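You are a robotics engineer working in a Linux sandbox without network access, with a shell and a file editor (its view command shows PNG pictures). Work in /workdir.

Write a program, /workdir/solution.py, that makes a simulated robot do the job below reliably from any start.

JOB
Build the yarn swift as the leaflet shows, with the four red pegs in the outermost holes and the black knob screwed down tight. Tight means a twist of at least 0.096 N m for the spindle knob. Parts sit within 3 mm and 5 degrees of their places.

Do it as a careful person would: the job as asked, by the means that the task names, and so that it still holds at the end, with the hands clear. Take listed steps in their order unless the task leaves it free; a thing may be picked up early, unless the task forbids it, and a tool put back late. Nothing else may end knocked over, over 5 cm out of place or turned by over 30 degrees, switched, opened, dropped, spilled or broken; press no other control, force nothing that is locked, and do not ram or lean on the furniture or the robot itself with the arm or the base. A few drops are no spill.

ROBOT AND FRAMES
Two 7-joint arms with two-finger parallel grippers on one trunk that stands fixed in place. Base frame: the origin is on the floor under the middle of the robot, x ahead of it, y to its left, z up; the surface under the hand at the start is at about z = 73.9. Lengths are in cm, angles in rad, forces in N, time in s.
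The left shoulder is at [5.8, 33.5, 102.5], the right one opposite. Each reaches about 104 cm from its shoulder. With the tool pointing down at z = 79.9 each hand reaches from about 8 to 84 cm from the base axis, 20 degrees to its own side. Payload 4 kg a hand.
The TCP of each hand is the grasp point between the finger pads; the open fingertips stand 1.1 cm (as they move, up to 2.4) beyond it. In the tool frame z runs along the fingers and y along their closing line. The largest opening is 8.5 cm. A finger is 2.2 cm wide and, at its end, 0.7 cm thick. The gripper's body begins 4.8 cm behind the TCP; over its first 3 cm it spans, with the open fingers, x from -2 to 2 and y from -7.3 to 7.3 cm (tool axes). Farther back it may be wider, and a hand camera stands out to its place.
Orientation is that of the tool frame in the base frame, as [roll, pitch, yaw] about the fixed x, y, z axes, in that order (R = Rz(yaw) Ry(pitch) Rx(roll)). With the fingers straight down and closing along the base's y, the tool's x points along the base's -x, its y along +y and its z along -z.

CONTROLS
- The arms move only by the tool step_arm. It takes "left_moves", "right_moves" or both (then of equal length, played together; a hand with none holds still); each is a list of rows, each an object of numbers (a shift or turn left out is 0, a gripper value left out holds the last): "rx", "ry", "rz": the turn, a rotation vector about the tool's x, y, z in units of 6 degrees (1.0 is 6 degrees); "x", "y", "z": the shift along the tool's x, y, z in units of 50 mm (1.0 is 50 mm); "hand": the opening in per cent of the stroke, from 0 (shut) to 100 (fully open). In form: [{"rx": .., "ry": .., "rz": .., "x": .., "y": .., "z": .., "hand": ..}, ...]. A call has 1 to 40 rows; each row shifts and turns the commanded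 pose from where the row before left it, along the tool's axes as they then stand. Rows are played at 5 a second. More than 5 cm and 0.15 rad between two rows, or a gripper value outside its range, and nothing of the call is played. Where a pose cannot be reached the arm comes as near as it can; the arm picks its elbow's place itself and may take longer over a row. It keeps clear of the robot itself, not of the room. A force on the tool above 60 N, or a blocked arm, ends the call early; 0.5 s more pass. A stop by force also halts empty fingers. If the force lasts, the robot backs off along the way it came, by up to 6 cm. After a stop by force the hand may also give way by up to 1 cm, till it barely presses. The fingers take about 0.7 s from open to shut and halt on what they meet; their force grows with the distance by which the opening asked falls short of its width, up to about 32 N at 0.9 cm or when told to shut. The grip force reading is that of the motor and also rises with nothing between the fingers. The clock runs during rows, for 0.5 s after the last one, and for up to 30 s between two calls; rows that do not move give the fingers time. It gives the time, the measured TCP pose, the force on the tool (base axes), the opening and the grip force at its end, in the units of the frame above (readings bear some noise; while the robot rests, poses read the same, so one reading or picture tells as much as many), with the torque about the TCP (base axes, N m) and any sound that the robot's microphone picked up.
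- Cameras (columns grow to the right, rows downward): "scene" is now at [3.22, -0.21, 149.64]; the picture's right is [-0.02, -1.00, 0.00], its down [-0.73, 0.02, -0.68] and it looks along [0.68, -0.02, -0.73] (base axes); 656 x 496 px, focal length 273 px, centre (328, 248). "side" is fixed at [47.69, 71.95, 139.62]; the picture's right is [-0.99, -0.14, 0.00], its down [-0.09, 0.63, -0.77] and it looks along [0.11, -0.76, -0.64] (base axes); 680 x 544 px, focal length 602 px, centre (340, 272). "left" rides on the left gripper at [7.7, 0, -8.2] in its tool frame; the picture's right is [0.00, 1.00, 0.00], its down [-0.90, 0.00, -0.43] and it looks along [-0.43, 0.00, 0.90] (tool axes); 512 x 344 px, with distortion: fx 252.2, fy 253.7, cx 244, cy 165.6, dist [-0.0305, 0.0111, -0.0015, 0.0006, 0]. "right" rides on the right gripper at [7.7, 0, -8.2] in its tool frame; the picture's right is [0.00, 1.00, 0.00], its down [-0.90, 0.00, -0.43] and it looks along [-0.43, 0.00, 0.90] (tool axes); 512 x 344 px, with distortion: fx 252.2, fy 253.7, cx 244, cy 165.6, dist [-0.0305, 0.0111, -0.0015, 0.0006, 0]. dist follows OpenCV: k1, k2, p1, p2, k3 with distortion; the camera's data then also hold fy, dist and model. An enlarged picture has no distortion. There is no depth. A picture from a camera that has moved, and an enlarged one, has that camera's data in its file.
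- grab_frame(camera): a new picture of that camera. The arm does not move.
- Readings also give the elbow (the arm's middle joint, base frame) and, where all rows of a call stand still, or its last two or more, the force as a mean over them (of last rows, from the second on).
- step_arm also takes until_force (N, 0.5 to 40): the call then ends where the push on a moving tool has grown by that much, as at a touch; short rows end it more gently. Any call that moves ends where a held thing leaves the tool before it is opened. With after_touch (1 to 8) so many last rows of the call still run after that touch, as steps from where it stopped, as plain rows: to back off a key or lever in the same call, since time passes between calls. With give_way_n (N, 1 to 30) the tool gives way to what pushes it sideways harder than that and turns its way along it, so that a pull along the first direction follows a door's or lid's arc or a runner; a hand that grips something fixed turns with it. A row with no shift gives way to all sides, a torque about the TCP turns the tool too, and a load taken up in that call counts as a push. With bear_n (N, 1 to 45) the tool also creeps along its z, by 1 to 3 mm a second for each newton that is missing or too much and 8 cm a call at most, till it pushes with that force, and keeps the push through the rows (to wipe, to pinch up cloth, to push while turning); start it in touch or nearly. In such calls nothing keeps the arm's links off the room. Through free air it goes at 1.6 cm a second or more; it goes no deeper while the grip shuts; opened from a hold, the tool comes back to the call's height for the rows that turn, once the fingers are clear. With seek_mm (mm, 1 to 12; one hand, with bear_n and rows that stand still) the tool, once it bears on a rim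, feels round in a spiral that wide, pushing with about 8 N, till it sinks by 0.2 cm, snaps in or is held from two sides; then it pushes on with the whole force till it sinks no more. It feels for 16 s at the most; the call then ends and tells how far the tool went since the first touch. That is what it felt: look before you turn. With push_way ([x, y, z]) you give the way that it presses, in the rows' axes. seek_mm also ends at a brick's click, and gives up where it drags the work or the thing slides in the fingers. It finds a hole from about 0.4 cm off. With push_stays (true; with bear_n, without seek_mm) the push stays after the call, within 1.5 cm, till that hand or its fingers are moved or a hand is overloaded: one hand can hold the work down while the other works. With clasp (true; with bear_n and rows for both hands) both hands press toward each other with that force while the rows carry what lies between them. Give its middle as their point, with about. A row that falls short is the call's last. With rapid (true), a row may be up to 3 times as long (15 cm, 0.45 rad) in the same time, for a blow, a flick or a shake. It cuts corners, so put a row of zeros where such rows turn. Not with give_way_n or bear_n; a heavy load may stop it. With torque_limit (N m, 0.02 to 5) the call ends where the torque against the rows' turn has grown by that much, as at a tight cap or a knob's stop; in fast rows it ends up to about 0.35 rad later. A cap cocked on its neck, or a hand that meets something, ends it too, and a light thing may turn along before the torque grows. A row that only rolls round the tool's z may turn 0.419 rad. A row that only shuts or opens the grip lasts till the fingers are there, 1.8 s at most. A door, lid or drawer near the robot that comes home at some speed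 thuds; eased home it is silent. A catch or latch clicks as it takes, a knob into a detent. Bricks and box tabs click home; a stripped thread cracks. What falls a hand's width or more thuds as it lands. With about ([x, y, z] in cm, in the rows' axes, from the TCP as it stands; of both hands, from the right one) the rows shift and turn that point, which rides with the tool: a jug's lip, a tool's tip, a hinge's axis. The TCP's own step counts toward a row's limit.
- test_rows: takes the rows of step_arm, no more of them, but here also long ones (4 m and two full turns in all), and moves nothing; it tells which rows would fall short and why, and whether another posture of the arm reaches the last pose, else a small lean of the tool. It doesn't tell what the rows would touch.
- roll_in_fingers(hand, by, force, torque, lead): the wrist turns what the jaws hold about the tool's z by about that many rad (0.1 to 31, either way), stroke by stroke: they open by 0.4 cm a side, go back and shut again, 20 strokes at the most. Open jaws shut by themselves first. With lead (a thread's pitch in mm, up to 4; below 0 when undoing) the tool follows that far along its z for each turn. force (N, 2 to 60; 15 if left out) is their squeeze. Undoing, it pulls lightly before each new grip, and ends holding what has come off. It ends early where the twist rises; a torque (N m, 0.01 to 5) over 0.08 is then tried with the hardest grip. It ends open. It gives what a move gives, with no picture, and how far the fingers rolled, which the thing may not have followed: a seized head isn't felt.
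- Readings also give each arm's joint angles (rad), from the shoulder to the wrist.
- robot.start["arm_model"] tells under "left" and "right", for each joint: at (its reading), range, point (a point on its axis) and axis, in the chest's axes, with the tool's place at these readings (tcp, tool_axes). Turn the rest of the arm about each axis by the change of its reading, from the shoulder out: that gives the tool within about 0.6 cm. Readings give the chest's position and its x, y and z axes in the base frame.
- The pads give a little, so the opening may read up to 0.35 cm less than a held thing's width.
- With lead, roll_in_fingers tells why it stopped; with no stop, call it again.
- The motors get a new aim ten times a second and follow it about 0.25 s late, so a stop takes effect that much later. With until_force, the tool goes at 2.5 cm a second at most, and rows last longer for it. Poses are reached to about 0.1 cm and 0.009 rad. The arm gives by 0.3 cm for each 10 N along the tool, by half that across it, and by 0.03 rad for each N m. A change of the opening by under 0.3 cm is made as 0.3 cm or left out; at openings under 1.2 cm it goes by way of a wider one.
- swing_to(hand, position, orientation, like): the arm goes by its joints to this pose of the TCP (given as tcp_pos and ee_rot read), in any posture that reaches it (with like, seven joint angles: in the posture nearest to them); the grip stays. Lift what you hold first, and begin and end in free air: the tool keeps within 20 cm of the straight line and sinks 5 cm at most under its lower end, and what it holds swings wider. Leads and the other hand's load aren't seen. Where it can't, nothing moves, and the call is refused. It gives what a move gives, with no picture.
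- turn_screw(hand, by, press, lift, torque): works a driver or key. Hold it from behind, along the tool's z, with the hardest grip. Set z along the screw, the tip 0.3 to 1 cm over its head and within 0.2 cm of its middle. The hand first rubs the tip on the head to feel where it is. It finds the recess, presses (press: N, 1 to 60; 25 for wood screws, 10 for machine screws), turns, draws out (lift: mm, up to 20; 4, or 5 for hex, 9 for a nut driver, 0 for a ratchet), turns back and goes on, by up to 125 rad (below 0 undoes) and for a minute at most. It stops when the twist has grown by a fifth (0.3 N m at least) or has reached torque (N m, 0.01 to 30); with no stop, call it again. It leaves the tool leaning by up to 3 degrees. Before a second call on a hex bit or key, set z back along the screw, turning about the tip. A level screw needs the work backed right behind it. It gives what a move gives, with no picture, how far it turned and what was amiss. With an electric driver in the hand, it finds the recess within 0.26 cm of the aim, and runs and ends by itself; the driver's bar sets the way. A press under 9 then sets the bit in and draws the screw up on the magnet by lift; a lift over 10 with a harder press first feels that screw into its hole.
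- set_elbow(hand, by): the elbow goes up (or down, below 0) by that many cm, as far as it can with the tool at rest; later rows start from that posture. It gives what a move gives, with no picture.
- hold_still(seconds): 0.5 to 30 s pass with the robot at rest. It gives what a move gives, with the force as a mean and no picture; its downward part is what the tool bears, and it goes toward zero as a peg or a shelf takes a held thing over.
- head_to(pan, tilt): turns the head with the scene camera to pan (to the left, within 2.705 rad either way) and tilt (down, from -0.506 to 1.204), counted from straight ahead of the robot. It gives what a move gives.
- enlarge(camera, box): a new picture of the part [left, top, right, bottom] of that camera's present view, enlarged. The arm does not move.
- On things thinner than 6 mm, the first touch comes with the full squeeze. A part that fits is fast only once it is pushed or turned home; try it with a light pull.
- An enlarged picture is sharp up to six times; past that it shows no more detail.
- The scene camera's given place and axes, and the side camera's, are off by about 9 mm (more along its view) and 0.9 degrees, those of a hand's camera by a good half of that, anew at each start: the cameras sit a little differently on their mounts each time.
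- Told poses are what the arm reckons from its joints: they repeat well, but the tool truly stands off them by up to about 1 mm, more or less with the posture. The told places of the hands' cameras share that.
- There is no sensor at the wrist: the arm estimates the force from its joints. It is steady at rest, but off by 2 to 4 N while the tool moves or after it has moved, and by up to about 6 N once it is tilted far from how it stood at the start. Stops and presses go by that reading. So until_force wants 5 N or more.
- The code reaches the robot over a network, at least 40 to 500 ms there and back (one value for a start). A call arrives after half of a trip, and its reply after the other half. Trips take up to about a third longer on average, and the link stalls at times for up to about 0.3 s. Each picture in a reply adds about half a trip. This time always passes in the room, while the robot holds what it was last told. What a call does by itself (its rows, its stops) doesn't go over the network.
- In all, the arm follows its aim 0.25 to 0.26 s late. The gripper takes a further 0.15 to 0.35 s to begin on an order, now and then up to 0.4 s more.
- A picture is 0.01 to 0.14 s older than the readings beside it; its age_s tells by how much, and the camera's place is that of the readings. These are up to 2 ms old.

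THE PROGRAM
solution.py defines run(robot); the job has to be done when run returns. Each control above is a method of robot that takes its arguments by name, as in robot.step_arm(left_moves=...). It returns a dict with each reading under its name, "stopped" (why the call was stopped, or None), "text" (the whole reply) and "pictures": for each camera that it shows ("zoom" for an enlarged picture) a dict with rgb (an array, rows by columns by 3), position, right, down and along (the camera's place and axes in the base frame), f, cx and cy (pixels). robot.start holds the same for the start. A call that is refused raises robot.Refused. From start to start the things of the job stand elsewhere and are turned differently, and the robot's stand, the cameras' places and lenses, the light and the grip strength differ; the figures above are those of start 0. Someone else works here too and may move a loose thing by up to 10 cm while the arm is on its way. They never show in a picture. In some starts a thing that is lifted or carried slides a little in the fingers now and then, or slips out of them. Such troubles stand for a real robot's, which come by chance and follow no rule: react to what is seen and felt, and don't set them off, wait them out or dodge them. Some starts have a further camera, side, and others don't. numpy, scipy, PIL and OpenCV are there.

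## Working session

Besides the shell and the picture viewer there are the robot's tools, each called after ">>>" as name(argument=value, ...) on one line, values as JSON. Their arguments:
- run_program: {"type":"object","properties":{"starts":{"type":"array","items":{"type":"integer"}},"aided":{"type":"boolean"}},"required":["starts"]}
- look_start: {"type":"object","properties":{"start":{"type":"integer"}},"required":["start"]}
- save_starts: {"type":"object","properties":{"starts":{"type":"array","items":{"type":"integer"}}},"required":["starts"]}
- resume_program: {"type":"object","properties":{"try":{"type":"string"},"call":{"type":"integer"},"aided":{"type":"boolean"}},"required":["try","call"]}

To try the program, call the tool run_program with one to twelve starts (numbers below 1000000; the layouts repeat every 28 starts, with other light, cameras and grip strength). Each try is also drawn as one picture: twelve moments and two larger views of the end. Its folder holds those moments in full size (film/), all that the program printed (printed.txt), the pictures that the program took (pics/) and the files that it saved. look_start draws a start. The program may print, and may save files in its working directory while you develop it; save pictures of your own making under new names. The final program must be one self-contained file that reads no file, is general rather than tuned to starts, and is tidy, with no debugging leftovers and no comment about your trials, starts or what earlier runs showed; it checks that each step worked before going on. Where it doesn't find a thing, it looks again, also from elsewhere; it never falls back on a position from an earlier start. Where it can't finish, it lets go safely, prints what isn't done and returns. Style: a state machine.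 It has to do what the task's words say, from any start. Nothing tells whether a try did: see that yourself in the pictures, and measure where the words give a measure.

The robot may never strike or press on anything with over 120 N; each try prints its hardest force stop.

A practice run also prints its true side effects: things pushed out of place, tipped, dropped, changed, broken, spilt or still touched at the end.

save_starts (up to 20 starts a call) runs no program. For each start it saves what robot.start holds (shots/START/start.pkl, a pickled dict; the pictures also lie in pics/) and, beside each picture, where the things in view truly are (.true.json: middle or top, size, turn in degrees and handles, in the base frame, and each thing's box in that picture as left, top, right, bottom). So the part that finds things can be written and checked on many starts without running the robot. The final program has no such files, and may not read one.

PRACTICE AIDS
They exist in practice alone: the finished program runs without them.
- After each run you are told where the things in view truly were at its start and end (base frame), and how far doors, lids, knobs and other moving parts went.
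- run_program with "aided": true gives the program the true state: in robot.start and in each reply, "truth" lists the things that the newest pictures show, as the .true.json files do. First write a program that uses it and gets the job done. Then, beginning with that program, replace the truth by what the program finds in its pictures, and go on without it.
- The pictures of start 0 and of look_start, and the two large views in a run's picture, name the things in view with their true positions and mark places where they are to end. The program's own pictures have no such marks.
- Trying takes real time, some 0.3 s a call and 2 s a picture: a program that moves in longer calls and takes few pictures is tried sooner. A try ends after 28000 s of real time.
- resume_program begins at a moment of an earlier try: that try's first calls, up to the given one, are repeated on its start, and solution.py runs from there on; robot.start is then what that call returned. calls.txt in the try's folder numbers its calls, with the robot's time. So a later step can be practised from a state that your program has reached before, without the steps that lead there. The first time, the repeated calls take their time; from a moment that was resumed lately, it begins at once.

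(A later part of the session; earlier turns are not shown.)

```bash
cd /workdir && grep -n "guess" src/c_fit.py src/d_calib.py; grep -n "trial" src/*.py; sed -n 80,188p src/c_fit.py; cat src/d_calib.py
```

```text
src/c_fit.py:88:    def support(self, motions, trials, coarseness):
src/c_fit.py:89:        """How well each trial, a mix of the outline's motions, lays it on edges of the right direction."""
src/c_fit.py:98:        total, stride = np.zeros(len(trials)), len(bins) // 100 + 1
src/c_fit.py:100:            pixels = self.view.project(self.world[index] + trials @ motions[:, index])
src/c_fit.py:142:    trials = (grid * coarseness / sizes) @ ways.T
src/c_fit.py:143:    score = sum(edges.support(motion, trials, coarseness * 1.2) for edges, motion in zip(outlines, motions))
src/c_fit.py:146:        best.append(trials[score.argmax()] * spread)
src/c_fit.py:173:            def errors(trial):
src/c_fit.py:174:                there = moved(trial)
src/d_calib.py:20:        def errors(trial):
src/d_calib.py:21:            there = adjusted(trial)
        self.view, self.points = view, points[shown]
        self.world = part.world(self.points)
        self.pixels = view.project(self.world)
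        along = view.project(part.world(self.points + 0.01 * tangents[shown])) - self.pixels
        self.normals = along[:, ::-1] * (1, -1) / np.maximum(length(along), 1e-9)[:, None]
        self.grain = view.depth(self.world) / view.focal  # cm a pixel
        self.noise = np.maximum(0.5, (0.04 if part.kind == "knob" else 0.02) / self.grain)

    def support(self, motions, trials, coarseness):
        """How well each trial, a mix of the outline's motions, lays it on edges of the right direction."""
        shrink = float(min(1, np.median(self.grain) / coarseness))
        image = cv2.resize(self.view.rgb, None, fx=shrink, fy=shrink, interpolation=cv2.INTER_AREA)
        du, dv = np.gradient(image, axis=1), np.gradient(image, axis=0)
        uu, uv, vv = (du * du).sum(2), (du * dv).sum(2), (dv * dv).sum(2)
        whole = uu + vv + 4 * self.CONTRAST ** 2
        shares = [(c * c * uu + 2 * c * s * uv + s * s * vv) / whole for c, s, _ in ring(1, 0, 24)[:12]]
        maps = np.array([cv2.GaussianBlur(np.pad(share ** 4, 1), (0, 0), 0.8) for share in shares])
        bins = np.rint(np.arctan2(*self.normals.T[::-1]) * 12 / np.pi).astype(int) % 12
        total, stride = np.zeros(len(trials)), len(bins) // 100 + 1
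        for index in range(0, len(bins), stride):
            pixels = self.view.project(self.world[index] + trials @ motions[:, index])
            u, v = np.clip((pixels + 0.5) * shrink + 1, 0, np.array(image.shape[1::-1]) + 1).astype(int).T
            total += maps[bins[index], v, u]
        return total * stride

    def match(self, reach):
        """Finds, across the outline, the likeliest edge within `reach` cm."""
        width = np.maximum(reach / self.grain, 3 * self.noise + 0.5)
        steps = np.arange(-int(width.max()) - 2, int(width.max()) + 3)
        spots = self.pixels[:, None] + steps[:, None] * self.normals[:, None]
        sideways = self.normals[:, None, ::-1] * (1.5, -1.5)
        left, right = self.view.sample(spots + sideways), self.view.sample(spots - sideways)
        light = (left ** 2 + right ** 2 + self.view.sample(spots) ** 2) / 3  # a lens blurs light, not grey levels
        across = length(np.gradient(light, axis=1)) / np.sqrt(4 * light.mean((1, 2)) + 1)[:, None]
        peak = (across[:, 1:-1] > across[:, :-2]) & (across[:, 1:-1] >= across[:, 2:])
        peak &= (across > np.maximum(self.CONTRAST, length(left - right) / 2))[:, 1:-1]
        merit = peak * np.sqrt(across[:, 1:-1]) * np.maximum(0, 1.2 - (steps[1:-1] / width[:, None]) ** 2)
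        rows, best = np.arange(len(merit)), merit.argmax(1) + 1
        before, top, after = (across[rows, best + k] for k in (-1, 0, 1))
        offset = steps[best] + 0.5 * (after - before) / np.maximum(2 * top - before - after, 1e-6)
        self.found = merit.max(1) > 0
        self.targets = self.pixels + np.where(self.found, offset, 0)[:, None] * self.normals
        return self

    def errors(self, part):
        miss = self.view.project(part.world(self.points)) - self.targets
        return (miss * self.normals).sum(1) / self.noise


def likely_changes(outlines, moved, spread, count):
    """Searches a grid over all that `spread` allows for the few best changes of pose."""
    motions = [np.array([moved(step).world(edges.points) - edges.world for step in np.diag(spread) * 1e-3]) * 1e3
               for edges in outlines]
    across = np.hstack([((edges.view.project(edges.world + motion * 1e-3) - edges.pixels) * edges.normals).sum(2)
                        * edges.grain * 1e3 for edges, motion in zip(outlines, motions)])
    sizes, ways = np.linalg.eigh(across @ across.T / across.shape[1])
    sizes = np.sqrt(np.maximum(sizes, 1e-12))
    coarseness = max(0.04, 0.7 * np.median(outlines[0].grain))
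    while np.prod(2 * (2.5 * sizes // coarseness) + 1) > 30000:
        coarseness *= 1.15
    grid = np.stack(np.meshgrid(*[np.arange(-n, n + 1) for n in 2.5 * sizes // coarseness]), -1).reshape(-1, 6)
    grid = grid[length(grid * coarseness / sizes) < 2.7]
    trials = (grid * coarseness / sizes) @ ways.T
    score = sum(edges.support(motion, trials, coarseness * 1.2) for edges, motion in zip(outlines, motions))
    best = []
    while len(best) < count and score.max() > 0:
        best.append(trials[score.argmax()] * spread)
        score[length(grid - grid[score.argmax()]) < 2.5] = 0
    return best


def fit(part, views, shift, tilt=(0, 0, 0), axes=np.eye(3), about=None, hidden_by=(), tries=3):
    """The part, moved so that its outline lies on the views' edges; the share that does is its quality.

    `shift` and `tilt` tell how far it may be off along and about `axes`, which stand at `about`.
    """
    about = part.middle if about is None else about
    spread = np.r_[shift, tilt]

    def moved(change):
        return part.moved(axes @ change[:3], turn(axes @ change[3:]), about)

    def outlines(change):
        every = [Edges(moved(change), view, hidden_by) for view in views]
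        return [edges for edges in every if len(edges.points) >= 12]

    def refined(change):
        for width in (0.2, 0.14, 0.1, 0.06, 0.06):
            matches = [edges.match(width) for edges in outlines(change)]
            if not matches:
                return 0.0, change
            found, ease = np.concatenate([edges.found for edges in matches]), width / 0.06

            def errors(trial):
                there = moved(trial)
                return np.concatenate([edges.errors(there) for edges in matches]) / ease, found * 0.2 * ease ** 2

            change = solve(errors, spread, change, rounds=2)
        return np.mean(found / (1 + (errors(change)[0] / 2) ** 4)), change

    def merit(outcome):
        return outcome[0] - 0.01 * np.sum((outcome[1] / np.maximum(spread, 1e-9)) ** 2)

    first = outlines(np.zeros(6))
    starts = [np.zeros(6)] + (likely_changes(first, moved, spread, tries) if first and tries else [])
    quality, change = max(map(refined, starts), key=merit)
    result = moved(change)
    result.quality = float(quality)
    return result


# ---------------------------------------------------------------- calibration

def calibrate_hand(camera, seen, bar):
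    """Sets the camera's error so that the edges seen in its views agree on the bar.

    Returns the bar with its true scale; its quality is the worst view's agreement.
    """
    found = np.concatenate([edges.found for edges in seen])

    def adjusted(change):
        camera.error = pose(change[:3], turn(change[3:6]))
        there = bar.moved(change[6:9], turn(UP * change[9]), bar.place)
        there.scale = bar.scale * (1 + change[10])
        return there

    change = np.zeros(11)
    for ease in (60, 20, 6, 2):
        def errors(trial):
            there = adjusted(trial)
            return np.concatenate([edges.errors(there) for edges in seen]) / ease, found * 0.04 * ease ** 2

        change = solve(errors, [0.4, 0.4, 0.8] + [0.5 * DEG] * 3 + [2, 2, 2, 3 * DEG, 0.04], change)
    result = adjusted(change)
    result.quality = float(min(np.mean(abs(edges.errors(result)[edges.found]) < 4) for edges in seen))
    return result


def calibrate_head(view, sightings, bars):
    """Sets the camera's error so that the bars, as it saw them, come to lie where the hands measured them."""
    pixels = view.project(np.vstack([sighting.world(Bar.holes) for sighting in sightings]))
    holes = np.vstack([bar.world(Bar.holes * np.sign(np.cos(bar.heading - sighting.heading) * np.r_[1, 0, 0] + UP))
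                       for bar, sighting in zip(bars, sightings)])

    def errors(change):
        frame = view.told @ pose(change[:3], turn(change[3:]))
        miss = (view.project(holes, frame) - pixels) * view.depth(holes)[:, None] / view.focal
        return miss.ravel() / ease, ease ** 2 * 30

    change = None
    for ease in (3, 0.3):
        change = solve(errors, [0.6, 0.6, 1.2] + [0.6 * DEG] * 3, change)
    view.camera.error = pose(change[:3], turn(change[3:]))
```

```bash
cd /workdir && sed -i 's/\btrials\b/guesses/g; s/\btrial\b/guess/g' src/c_fit.py src/d_calib.py && dev/mk.sh && awk 'length>120{print FILENAME": "FNR}' solution.py; grep -c trial solution.py; cp solution.py dev/solution_046.py; cp -r src dev/src_046
```

```text
2244 solution.py
0
```

>>> run_program(starts=[252,253,254,255,256,257,258,259,260,261,262,263])

```text
start 252: the program ran to its end; ended at 1190 s after 818 calls; force stops 0; side effects: none; picture: runs/046_start252/film.png
truly, at the start (base frame, cm): swift foot middle [67.4, -1.4, 78.0], turned -96.0 degrees; bearing collar middle [60.8, -29.8, 75.3], turned -61.0 degrees; pale swift arm middle [50.0, 12.4, 75.4], turned 82.0 degrees; dark swift arm middle [53.6, -18.7, 75.4], turned -96.0 degrees; red swift peg middle [68.8, 33.0, 79.0], turned -96.0 degrees; red swift peg middle [74.5, 32.4, 79.0], turned -96.0 degrees; red swift peg middle [68.2, 27.3, 79.0], turned -96.0 degrees; red swift peg middle [73.9, 26.7, 79.0], turned -96.0 degrees; spindle knob middle [58.3, -34.8, 75.9], turned -104.0 degrees; green project tray middle [61.4, -0.8, 74.9], turned -96.0 degrees
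truly, at the end (base frame, cm): swift foot middle [61.4, 10.0, 78.0], turned -105.0 degrees; bearing collar middle [61.4, 10.0, 77.6], turned -70.0 degrees; pale swift arm middle [61.3, 10.0, 79.2], turned 107.0 degrees; dark swift arm middle [61.3, 10.0, 79.1], turned 17.0 degrees; red swift peg middle [43.0, 4.4, 83.1], turned -156.0 degrees; red swift peg middle [66.8, -8.3, 83.1], turned -96.0 degrees; red swift peg middle [79.6, 15.6, 83.1], turned -106.0 degrees; red swift peg middle [55.7, 28.3, 83.1], turned -95.0 degrees; spindle knob middle [61.4, 10.0, 81.6], turned 179.0 degrees
The yarn swift is built.

start 253: the program ran to its end; ended at 1131 s after 1061 calls; force stops 0; side effects: none; picture: runs/046_start253/film.png
truly, at the start (base frame, cm): swift foot middle [67.3, -11.6, 78.8], turned -98.0 degrees; bearing collar middle [64.5, -33.8, 76.0], turned -43.0 degrees; pale swift arm middle [53.0, 9.9, 76.1], turned 81.0 degrees; dark swift arm middle [52.9, -28.6, 76.1], turned -98.0 degrees; red swift peg middle [69.8, 23.1, 79.8], turned -98.0 degrees; red swift peg middle [75.6, 22.3, 79.8], turned -98.0 degrees; red swift peg middle [69.1, 17.3, 79.8], turned -98.0 degrees; red swift peg middle [74.8, 16.6, 79.8], turned -98.0 degrees; spindle knob middle [59.8, -44.3, 76.7], turned -79.0 degrees; green project tray middle [61.4, -10.8, 75.7], turned -98.0 degrees
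truly, at the end (base frame, cm): swift foot middle [63.7, 4.1, 78.8], turned -95.0 degrees; bearing collar middle [63.6, 4.1, 78.3], turned 0.0 degrees; pale swift arm middle [63.7, 4.1, 80.0], turned -173.0 degrees; dark swift arm middle [63.6, 4.1, 79.9], turned -83.0 degrees; red swift peg middle [61.4, 23.2, 83.9], turned -98.0 degrees; red swift peg middle [82.8, 6.5, 83.9], turned -95.0 degrees; red swift peg middle [65.9, -15.1, 83.9], turned -102.0 degrees; red swift peg middle [44.5, 1.7, 83.9], turned -157.0 degrees; spindle knob middle [63.7, 4.1, 82.4], turned -110.0 degrees
line_up: the dark is not in the hand
The yarn swift is built.

start 254: the program ran to its end; ended at 1102 s after 913 calls; force stops 0; side effects: none; picture: runs/046_start254/film.png
truly, at the start (base frame, cm): swift foot middle [65.1, -15.0, 78.9], turned -95.0 degrees; bearing collar middle [63.6, -41.2, 76.1], turned -52.0 degrees; pale swift arm middle [48.2, 0.0, 76.2], turned -95.0 degrees; dark swift arm middle [51.4, -32.8, 76.2], turned -95.0 degrees; red swift peg middle [66.3, 20.1, 79.9], turned -95.0 degrees; red swift peg middle [72.2, 19.6, 79.9], turned -95.0 degrees; red swift peg middle [65.8, 14.3, 79.9], turned -95.0 degrees; red swift peg middle [71.6, 13.8, 79.9], turned -95.0 degrees; spindle knob middle [59.1, -50.0, 76.8], turned 87.0 degrees; green project tray middle [59.2, -14.4, 75.8], turned -95.0 degrees
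truly, at the end (base frame, cm): swift foot middle [59.5, 1.9, 78.9], turned -106.0 degrees; bearing collar middle [59.4, 1.9, 78.4], turned -14.0 degrees; pale swift arm middle [59.5, 1.9, 80.1], turned -172.0 degrees; dark swift arm middle [59.5, 1.8, 80.1], turned -82.0 degrees; red swift peg middle [56.9, 21.1, 84.1], turned -95.0 degrees; red swift peg middle [78.8, 4.4, 84.1], turned -95.0 degrees; red swift peg middle [62.1, -17.5, 84.1], turned -94.0 degrees; red swift peg middle [40.1, -0.8, 84.1], turned -156.0 degrees; spindle knob middle [59.5, 1.9, 82.6], turned -100.0 degrees
The yarn swift is built.

start 255: the program ran to its end; ended at 895 s after 772 calls; force stops 0; side effects: none; picture: runs/046_start255/film.png
truly, at the start (base frame, cm): swift foot middle [62.7, -1.1, 78.6], turned -101.0 degrees; bearing collar middle [52.6, -25.6, 75.8], turned 77.0 degrees; pale swift arm middle [48.5, 20.9, 75.9], turned -101.0 degrees; dark swift arm middle [47.4, -17.5, 75.9], turned -101.0 degrees; red swift peg middle [67.2, 33.6, 79.6], turned -101.0 degrees; red swift peg middle [72.9, 32.5, 79.6], turned -101.0 degrees; red swift peg middle [66.1, 27.9, 79.6], turned -101.0 degrees; red swift peg middle [71.8, 26.8, 79.6], turned -101.0 degrees; spindle knob middle [61.8, -27.4, 76.5], turned 126.0 degrees; green project tray middle [56.8, 0.0, 75.5], turned -101.0 degrees
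truly, at the end (base frame, cm): swift foot middle [62.8, -1.2, 78.6], turned -112.0 degrees; bearing collar middle [62.8, -1.2, 78.1], turned 77.0 degrees; pale swift arm middle [62.8, -1.1, 79.8], turned -69.0 degrees; dark swift arm middle [62.8, -1.2, 79.7], turned -159.0 degrees; red swift peg middle [44.7, -8.2, 83.7], turned -170.0 degrees; red swift peg middle [55.8, 16.9, 83.8], turned -102.0 degrees; red swift peg middle [80.9, 5.8, 83.7], turned -110.0 degrees; red swift peg middle [69.9, -19.3, 83.8], turned -161.0 degrees; spindle knob middle [62.8, -1.2, 82.3], turned -8.0 degrees
The yarn swift is built.

start 256: the program ran to its end; ended at 1916 s after 1398 calls; force stops 0; side effects: none; picture: runs/046_start256/film.png
truly, at the start (base frame, cm): swift foot middle [62.0, -11.8, 78.2], turned -93.0 degrees; bearing collar middle [58.3, -34.3, 75.5], turned 38.0 degrees; pale swift arm middle [45.4, 7.6, 75.6], turned -93.0 degrees; dark swift arm middle [49.1, -29.3, 75.6], turned -93.0 degrees; red swift peg middle [61.8, 22.1, 79.1], turned -93.0 degrees; red swift peg middle [67.4, 21.8, 79.1], turned -93.0 degrees; red swift peg middle [61.5, 16.5, 79.1], turned -93.0 degrees; red swift peg middle [67.1, 16.2, 79.1], turned -93.0 degrees; spindle knob middle [53.4, -46.6, 76.1], turned -179.0 degrees; green project tray middle [56.0, -11.4, 75.1], turned -93.0 degrees
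truly, at the end (base frame, cm): swift foot middle [55.7, 0.6, 78.2], turned -91.0 degrees; bearing collar middle [55.7, 0.5, 77.7], turned 81.0 degrees; pale swift arm middle [55.8, 0.5, 79.3], turned -11.0 degrees; dark swift arm middle [55.8, 0.5, 79.3], turned -102.0 degrees; red swift peg middle [37.4, 4.0, 83.2], turned -85.0 degrees; red swift peg middle [51.9, -17.9, 83.1], turned -37.0 degrees; red swift peg middle [59.7, 18.8, 83.1], turned -36.0 degrees; red swift peg middle [74.3, -3.1, 83.2], turned -96.0 degrees; spindle knob middle [55.7, 0.6, 81.7], turned -165.0 degrees
fetch: the collar is not in the hand
line_up: the peg is not in the hand
detour: the peg 4 is not where it was
The yarn swift is built.

start 257: the program ran to its end; ended at 1144 s after 800 calls; force stops 0; side effects: none; picture: runs/046_start257/film.png
truly, at the start (base frame, cm): swift foot middle [64.7, -5.7, 78.3], turned -96.0 degrees; bearing collar middle [55.9, -27.9, 75.4], turned 155.0 degrees; pale swift arm middle [48.6, 15.4, 75.5], turned -96.0 degrees; dark swift arm middle [50.5, -23.4, 75.5], turned -96.0 degrees; red swift peg middle [66.5, 29.7, 79.3], turned -96.0 degrees; red swift peg middle [72.4, 29.1, 79.3], turned -96.0 degrees; red swift peg middle [65.8, 23.9, 79.3], turned -96.0 degrees; red swift peg middle [71.7, 23.2, 79.3], turned -96.0 degrees; spindle knob middle [57.6, -42.3, 76.1], turned 30.0 degrees; green project tray middle [58.7, -5.0, 75.1], turned -96.0 degrees
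truly, at the end (base frame, cm): swift foot middle [59.0, 7.3, 78.3], turned -106.0 degrees; bearing collar middle [58.9, 7.3, 77.8], turned -153.0 degrees; pale swift arm middle [58.9, 7.3, 79.5], turned -70.0 degrees; dark swift arm middle [58.9, 7.3, 79.4], turned -160.0 degrees; red swift peg middle [77.3, 14.0, 83.5], turned -97.0 degrees; red swift peg middle [65.7, -11.2, 83.5], turned -98.0 degrees; red swift peg middle [40.4, 0.6, 83.5], turned -156.0 degrees; red swift peg middle [52.0, 25.8, 83.5], turned -96.0 degrees; spindle knob middle [59.0, 7.3, 82.0], turned -52.0 degrees
The yarn swift is built.

start 258: the program ran to its end; ended at 1058 s after 979 calls; force stops 0; side effects: none; picture: runs/046_start258/film.png
truly, at the start (base frame, cm): swift foot middle [60.5, 17.3, 77.7], turned -87.0 degrees; bearing collar middle [64.7, -6.7, 74.9], turned 17.0 degrees; pale swift arm middle [41.4, 35.1, 75.0], turned -87.0 degrees; dark swift arm middle [49.6, -2.1, 75.0], turned -87.0 degrees; red swift peg middle [56.4, 51.9, 78.6], turned -87.0 degrees; red swift peg middle [62.2, 52.2, 78.6], turned -87.0 degrees; red swift peg middle [56.7, 46.1, 78.6], turned -87.0 degrees; red swift peg middle [62.5, 46.4, 78.6], turned -87.0 degrees; spindle knob middle [65.3, -12.8, 75.6], turned -110.0 degrees; green project tray middle [54.5, 17.0, 74.5], turned -87.0 degrees
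truly, at the end (base frame, cm): swift foot middle [60.6, 17.3, 77.7], turned -98.0 degrees; bearing collar middle [60.5, 17.4, 77.2], turned 5.0 degrees; pale swift arm middle [60.6, 17.4, 78.8], turned -52.0 degrees; dark swift arm middle [60.6, 17.4, 78.8], turned 38.0 degrees; red swift peg middle [45.4, 5.5, 82.8], turned -147.0 degrees; red swift peg middle [48.8, 32.7, 82.8], turned -87.0 degrees; red swift peg middle [75.8, 29.3, 82.8], turned -97.0 degrees; red swift peg middle [72.3, 2.1, 82.8], turned -158.0 degrees; spindle knob middle [60.6, 17.3, 81.3], turned 170.0 degrees
The yarn swift is built.

start 259: the program ran to its end; ended at 997 s after 773 calls; force stops 0; side effects: none; picture: runs/046_start259/film.png
truly, at the start (base frame, cm): swift foot middle [64.8, -2.2, 78.5], turned -100.0 degrees; bearing collar middle [60.0, -25.8, 75.8], turned 140.0 degrees; pale swift arm middle [49.3, 16.0, 75.9], turned -100.0 degrees; dark swift arm middle [50.0, -18.3, 75.9], turned -100.0 degrees; red swift peg middle [68.3, 31.6, 79.4], turned -100.0 degrees; red swift peg middle [73.9, 30.6, 79.4], turned -100.0 degrees; red swift peg middle [67.3, 26.0, 79.4], turned -100.0 degrees; red swift peg middle [72.9, 25.0, 79.4], turned -100.0 degrees; spindle knob middle [55.5, -43.8, 75.9], turned 49.0 degrees; green project tray middle [58.8, -1.2, 75.4], turned -100.0 degrees
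truly, at the end (base frame, cm): swift foot middle [64.7, -2.2, 78.5], turned -110.0 degrees; bearing collar middle [64.7, -2.3, 78.0], turned 130.0 degrees; pale swift arm middle [64.7, -2.3, 79.6], turned -61.0 degrees; dark swift arm middle [64.7, -2.2, 79.6], turned -151.0 degrees; red swift peg middle [48.2, -11.3, 83.4], turned -169.0 degrees; red swift peg middle [73.7, -18.8, 83.5], turned -101.0 degrees; red swift peg middle [81.1, 6.8, 83.4], turned -109.0 degrees; red swift peg middle [55.8, 14.3, 83.5], turned -100.0 degrees; spindle knob middle [64.7, -2.2, 82.0], turned -42.0 degrees
fetch: the knob is not in the hand
The yarn swift is built.

start 260: the program ran to its end; ended at 1104 s after 840 calls; force stops 0; side effects: none; picture: runs/046_start260/film.png
truly, at the start (base frame, cm): swift foot middle [61.1, -3.0, 78.4], turned -90.0 degrees; bearing collar middle [64.6, -30.4, 75.7], turned 114.0 degrees; pale swift arm middle [43.6, 15.1, 75.8], turned -90.0 degrees; dark swift arm middle [49.2, -21.0, 75.8], turned -90.0 degrees; red swift peg middle [59.0, 30.3, 79.4], turned -90.0 degrees; red swift peg middle [64.5, 30.3, 79.4], turned -90.0 degrees; red swift peg middle [58.9, 24.8, 79.4], turned -90.0 degrees; red swift peg middle [64.5, 24.7, 79.4], turned -90.0 degrees; spindle knob middle [60.3, -35.8, 76.4], turned 81.0 degrees; green project tray middle [55.1, -3.0, 75.4], turned -90.0 degrees
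truly, at the end (base frame, cm): swift foot middle [61.1, -3.0, 78.4], turned -106.0 degrees; bearing collar middle [61.1, -3.0, 78.0], turned 97.0 degrees; pale swift arm middle [61.2, -3.0, 79.5], turned -74.0 degrees; dark swift arm middle [61.2, -3.0, 79.5], turned -164.0 degrees; red swift peg middle [79.0, 2.2, 83.3], turned -103.0 degrees; red swift peg middle [56.0, 14.9, 83.3], turned -96.0 degrees; red swift peg middle [43.4, -8.3, 83.3], turned -174.0 degrees; red swift peg middle [66.4, -20.8, 83.3], turned -104.0 degrees; spindle knob middle [61.1, -3.0, 81.9], turned -46.0 degrees
line_up: the pale is not in the hand
line_up: the peg is not in the hand
The yarn swift is built.

start 261: the program ran to its end; ended at 992 s after 842 calls; force stops 0; side effects: none; picture: runs/046_start261/film.png
truly, at the start (base frame, cm): swift foot middle [74.4, 14.7, 77.2], turned -87.0 degrees; bearing collar middle [73.7, -16.5, 74.4], turned 154.0 degrees; pale swift arm middle [55.2, 32.3, 74.5], turned -87.0 degrees; dark swift arm middle [63.6, -4.8, 74.5], turned -87.0 degrees; red swift peg middle [70.1, 49.2, 78.2], turned -87.0 degrees; red swift peg middle [75.9, 49.5, 78.2], turned -87.0 degrees; red swift peg middle [70.5, 43.4, 78.2], turned -87.0 degrees; red swift peg middle [76.3, 43.7, 78.2], turned -87.0 degrees; spindle knob middle [71.8, -10.6, 75.1], turned 107.0 degrees
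truly, at the end (base frame, cm): swift foot middle [66.6, 25.1, 77.2], turned -96.0 degrees; bearing collar middle [66.6, 25.1, 76.7], turned 147.0 degrees; pale swift arm middle [66.6, 25.1, 78.4], turned -56.0 degrees; dark swift arm middle [66.5, 25.1, 78.3], turned 35.0 degrees; red swift peg middle [50.7, 14.0, 82.3], turned -86.0 degrees; red swift peg middle [77.5, 9.1, 82.3], turned -86.0 degrees; red swift peg middle [82.4, 36.1, 82.3], turned -93.0 degrees; red swift peg middle [55.7, 41.0, 82.3], turned -86.0 degrees; spindle knob middle [66.6, 25.1, 80.8], turned 5.0 degrees
The yarn swift is built.

start 262: the program ran to its end; ended at 1071 s after 810 calls; force stops 0; side effects: none; picture: runs/046_start262/film.png
truly, at the start (base frame, cm): swift foot middle [70.5, -3.6, 78.0], turned -94.0 degrees; bearing collar middle [66.3, -39.3, 75.3], turned -164.0 degrees; pale swift arm middle [54.3, 15.9, 75.4], turned -94.0 degrees; dark swift arm middle [57.4, -20.8, 75.4], turned -94.0 degrees; red swift peg middle [70.8, 30.0, 78.9], turned -94.0 degrees; red swift peg middle [76.4, 29.6, 78.9], turned -94.0 degrees; red swift peg middle [70.4, 24.4, 78.9], turned -94.0 degrees; red swift peg middle [75.9, 24.0, 78.9], turned -94.0 degrees; spindle knob middle [72.4, -34.9, 75.9], turned 28.0 degrees; green project tray middle [64.5, -3.1, 75.0], turned -94.0 degrees
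truly, at the end (base frame, cm): swift foot middle [64.5, 9.2, 78.0], turned -106.0 degrees; bearing collar middle [64.5, 9.2, 77.5], turned -125.0 degrees; pale swift arm middle [64.5, 9.3, 79.1], turned -87.0 degrees; dark swift arm middle [64.5, 9.3, 79.1], turned 3.0 degrees; red swift peg middle [45.9, 8.3, 82.9], turned -144.0 degrees; red swift peg middle [65.6, -9.3, 82.9], turned -104.0 degrees; red swift peg middle [83.1, 10.2, 82.9], turned -105.0 degrees; red swift peg middle [63.4, 27.9, 82.9], turned -94.0 degrees; spindle knob middle [64.5, 9.2, 81.5], turned 63.0 degrees
The yarn swift is built.

start 263: the program ran to its end; ended at 946 s after 752 calls; force stops 0; side effects: none; picture: runs/046_start263/film.png
truly, at the start (base frame, cm): swift foot middle [63.3, -0.1, 77.3], turned -87.0 degrees; bearing collar middle [63.9, -23.8, 74.6], turned -167.0 degrees; pale swift arm middle [44.5, 17.1, 74.7], turned -87.0 degrees; dark swift arm middle [52.6, -19.0, 74.7], turned -87.0 degrees; red swift peg middle [59.0, 33.5, 78.2], turned -87.0 degrees; red swift peg middle [64.6, 33.8, 78.2], turned -87.0 degrees; red swift peg middle [59.4, 27.9, 78.2], turned -87.0 degrees; red swift peg middle [65.0, 28.2, 78.2], turned -87.0 degrees; spindle knob middle [69.3, -38.4, 75.2], turned -3.0 degrees; green project tray middle [57.3, -0.4, 74.2], turned -87.0 degrees
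truly, at the end (base frame, cm): swift foot middle [63.4, 0.0, 77.3], turned -100.0 degrees; bearing collar middle [63.4, 0.0, 76.8], turned -171.0 degrees; pale swift arm middle [63.3, 0.0, 78.4], turned -55.0 degrees; dark swift arm middle [63.3, 0.0, 78.4], turned -145.0 degrees; red swift peg middle [47.9, -10.7, 82.2], turned -156.0 degrees; red swift peg middle [74.0, -15.5, 82.2], turned -86.0 degrees; red swift peg middle [78.8, 10.6, 82.2], turned -136.0 degrees; red swift peg middle [52.7, 15.4, 82.2], turned -86.0 degrees; spindle knob middle [63.4, 0.0, 80.8], turned 43.0 degrees
The yarn swift is built.
```

View /workdir/runs/046_start254/film.png

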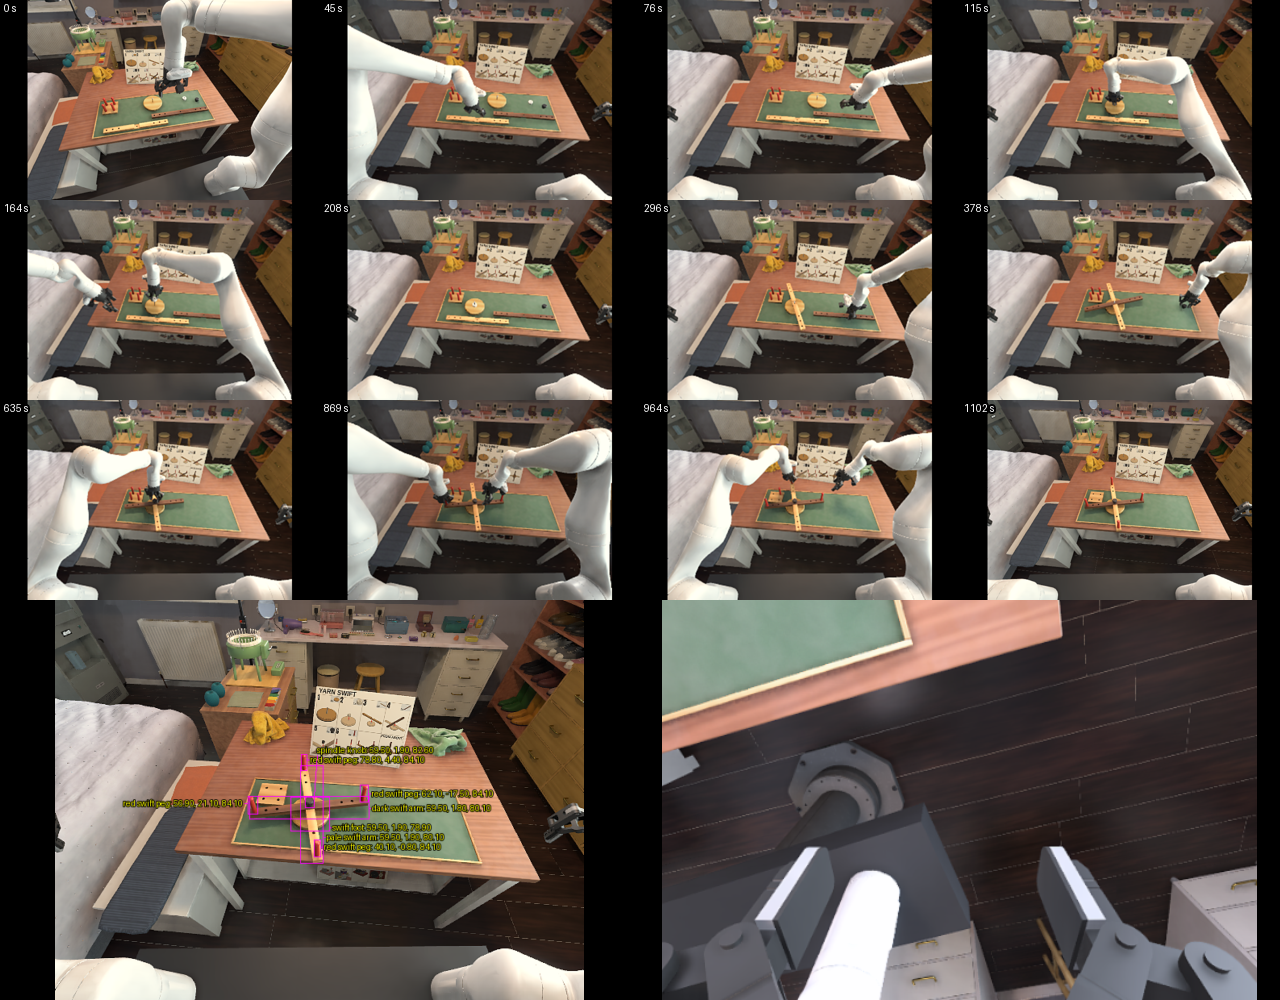

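```bash
cd /workdir; ls runs/046_start254 runs/046_start254/film; grep -n roll_in runs/046_start25[2-9]/calls.txt | head -30; df -h /workdir | tail -1
```

```text
runs/046_start254:
calls.txt
film
film.png
pics
printed.txt
solution.py

runs/046_start254/film:
00_0s.png
01_45s.png
02_76s.png
03_115s.png
04_164s.png
05_208s.png
06_296s.png
07_378s.png
08_635s.png
09_869s.png
10_964s.png
11_1102s.png
runs/046_start252/calls.txt:389:389 577.3 s roll_in_fingers
runs/046_start252/calls.txt:390:390 639.2 s roll_in_fingers
runs/046_start252/calls.txt:391:391 709.4 s roll_in_fingers
runs/046_start253/calls.txt:427:427 525.4 s roll_in_fingers
runs/046_start253/calls.txt:428:428 587.6 s roll_in_fingers
runs/046_start253/calls.txt:429:429 628.0 s roll_in_fingers
runs/046_start254/calls.txt:411:411 517.7 s roll_in_fingers
runs/046_start254/calls.txt:412:412 580.2 s roll_in_fingers
runs/046_start254/calls.txt:413:413 634.8 s roll_in_fingers
runs/046_start255/calls.txt:355:355 423.3 s roll_in_fingers
runs/046_start255/calls.txt:356:356 485.7 s roll_in_fingers
runs/046_start255/calls.txt:357:357 527.9 s roll_in_fingers
runs/046_start256/calls.txt:409:409 561.1 s roll_in_fingers
runs/046_start256/calls.txt:410:410 622.5 s roll_in_fingers
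runs/046_start256/calls.txt:411:411 684.0 s roll_in_fingers
runs/046_start256/calls.txt:412:412 721.0 s roll_in_fingers
runs/046_start257/calls.txt:393:393 575.2 s roll_in_fingers
runs/046_start257/calls.txt:394:394 636.1 s roll_in_fingers
runs/046_start257/calls.txt:395:395 677.6 s roll_in_fingers
runs/046_start258/calls.txt:347:347 436.7 s roll_in_fingers
runs/046_start258/calls.txt:348:348 498.5 s roll_in_fingers
runs/046_start258/calls.txt:349:349 538.1 s roll_in_fingers
runs/046_start259/calls.txt:369:369 473.3 s roll_in_fingers
runs/046_start259/calls.txt:370:370 534.8 s roll_in_fingers
runs/046_start259/calls.txt:371:371 604.5 s roll_in_fingers
/dev/vda        252G   39G   43G  48% /
```

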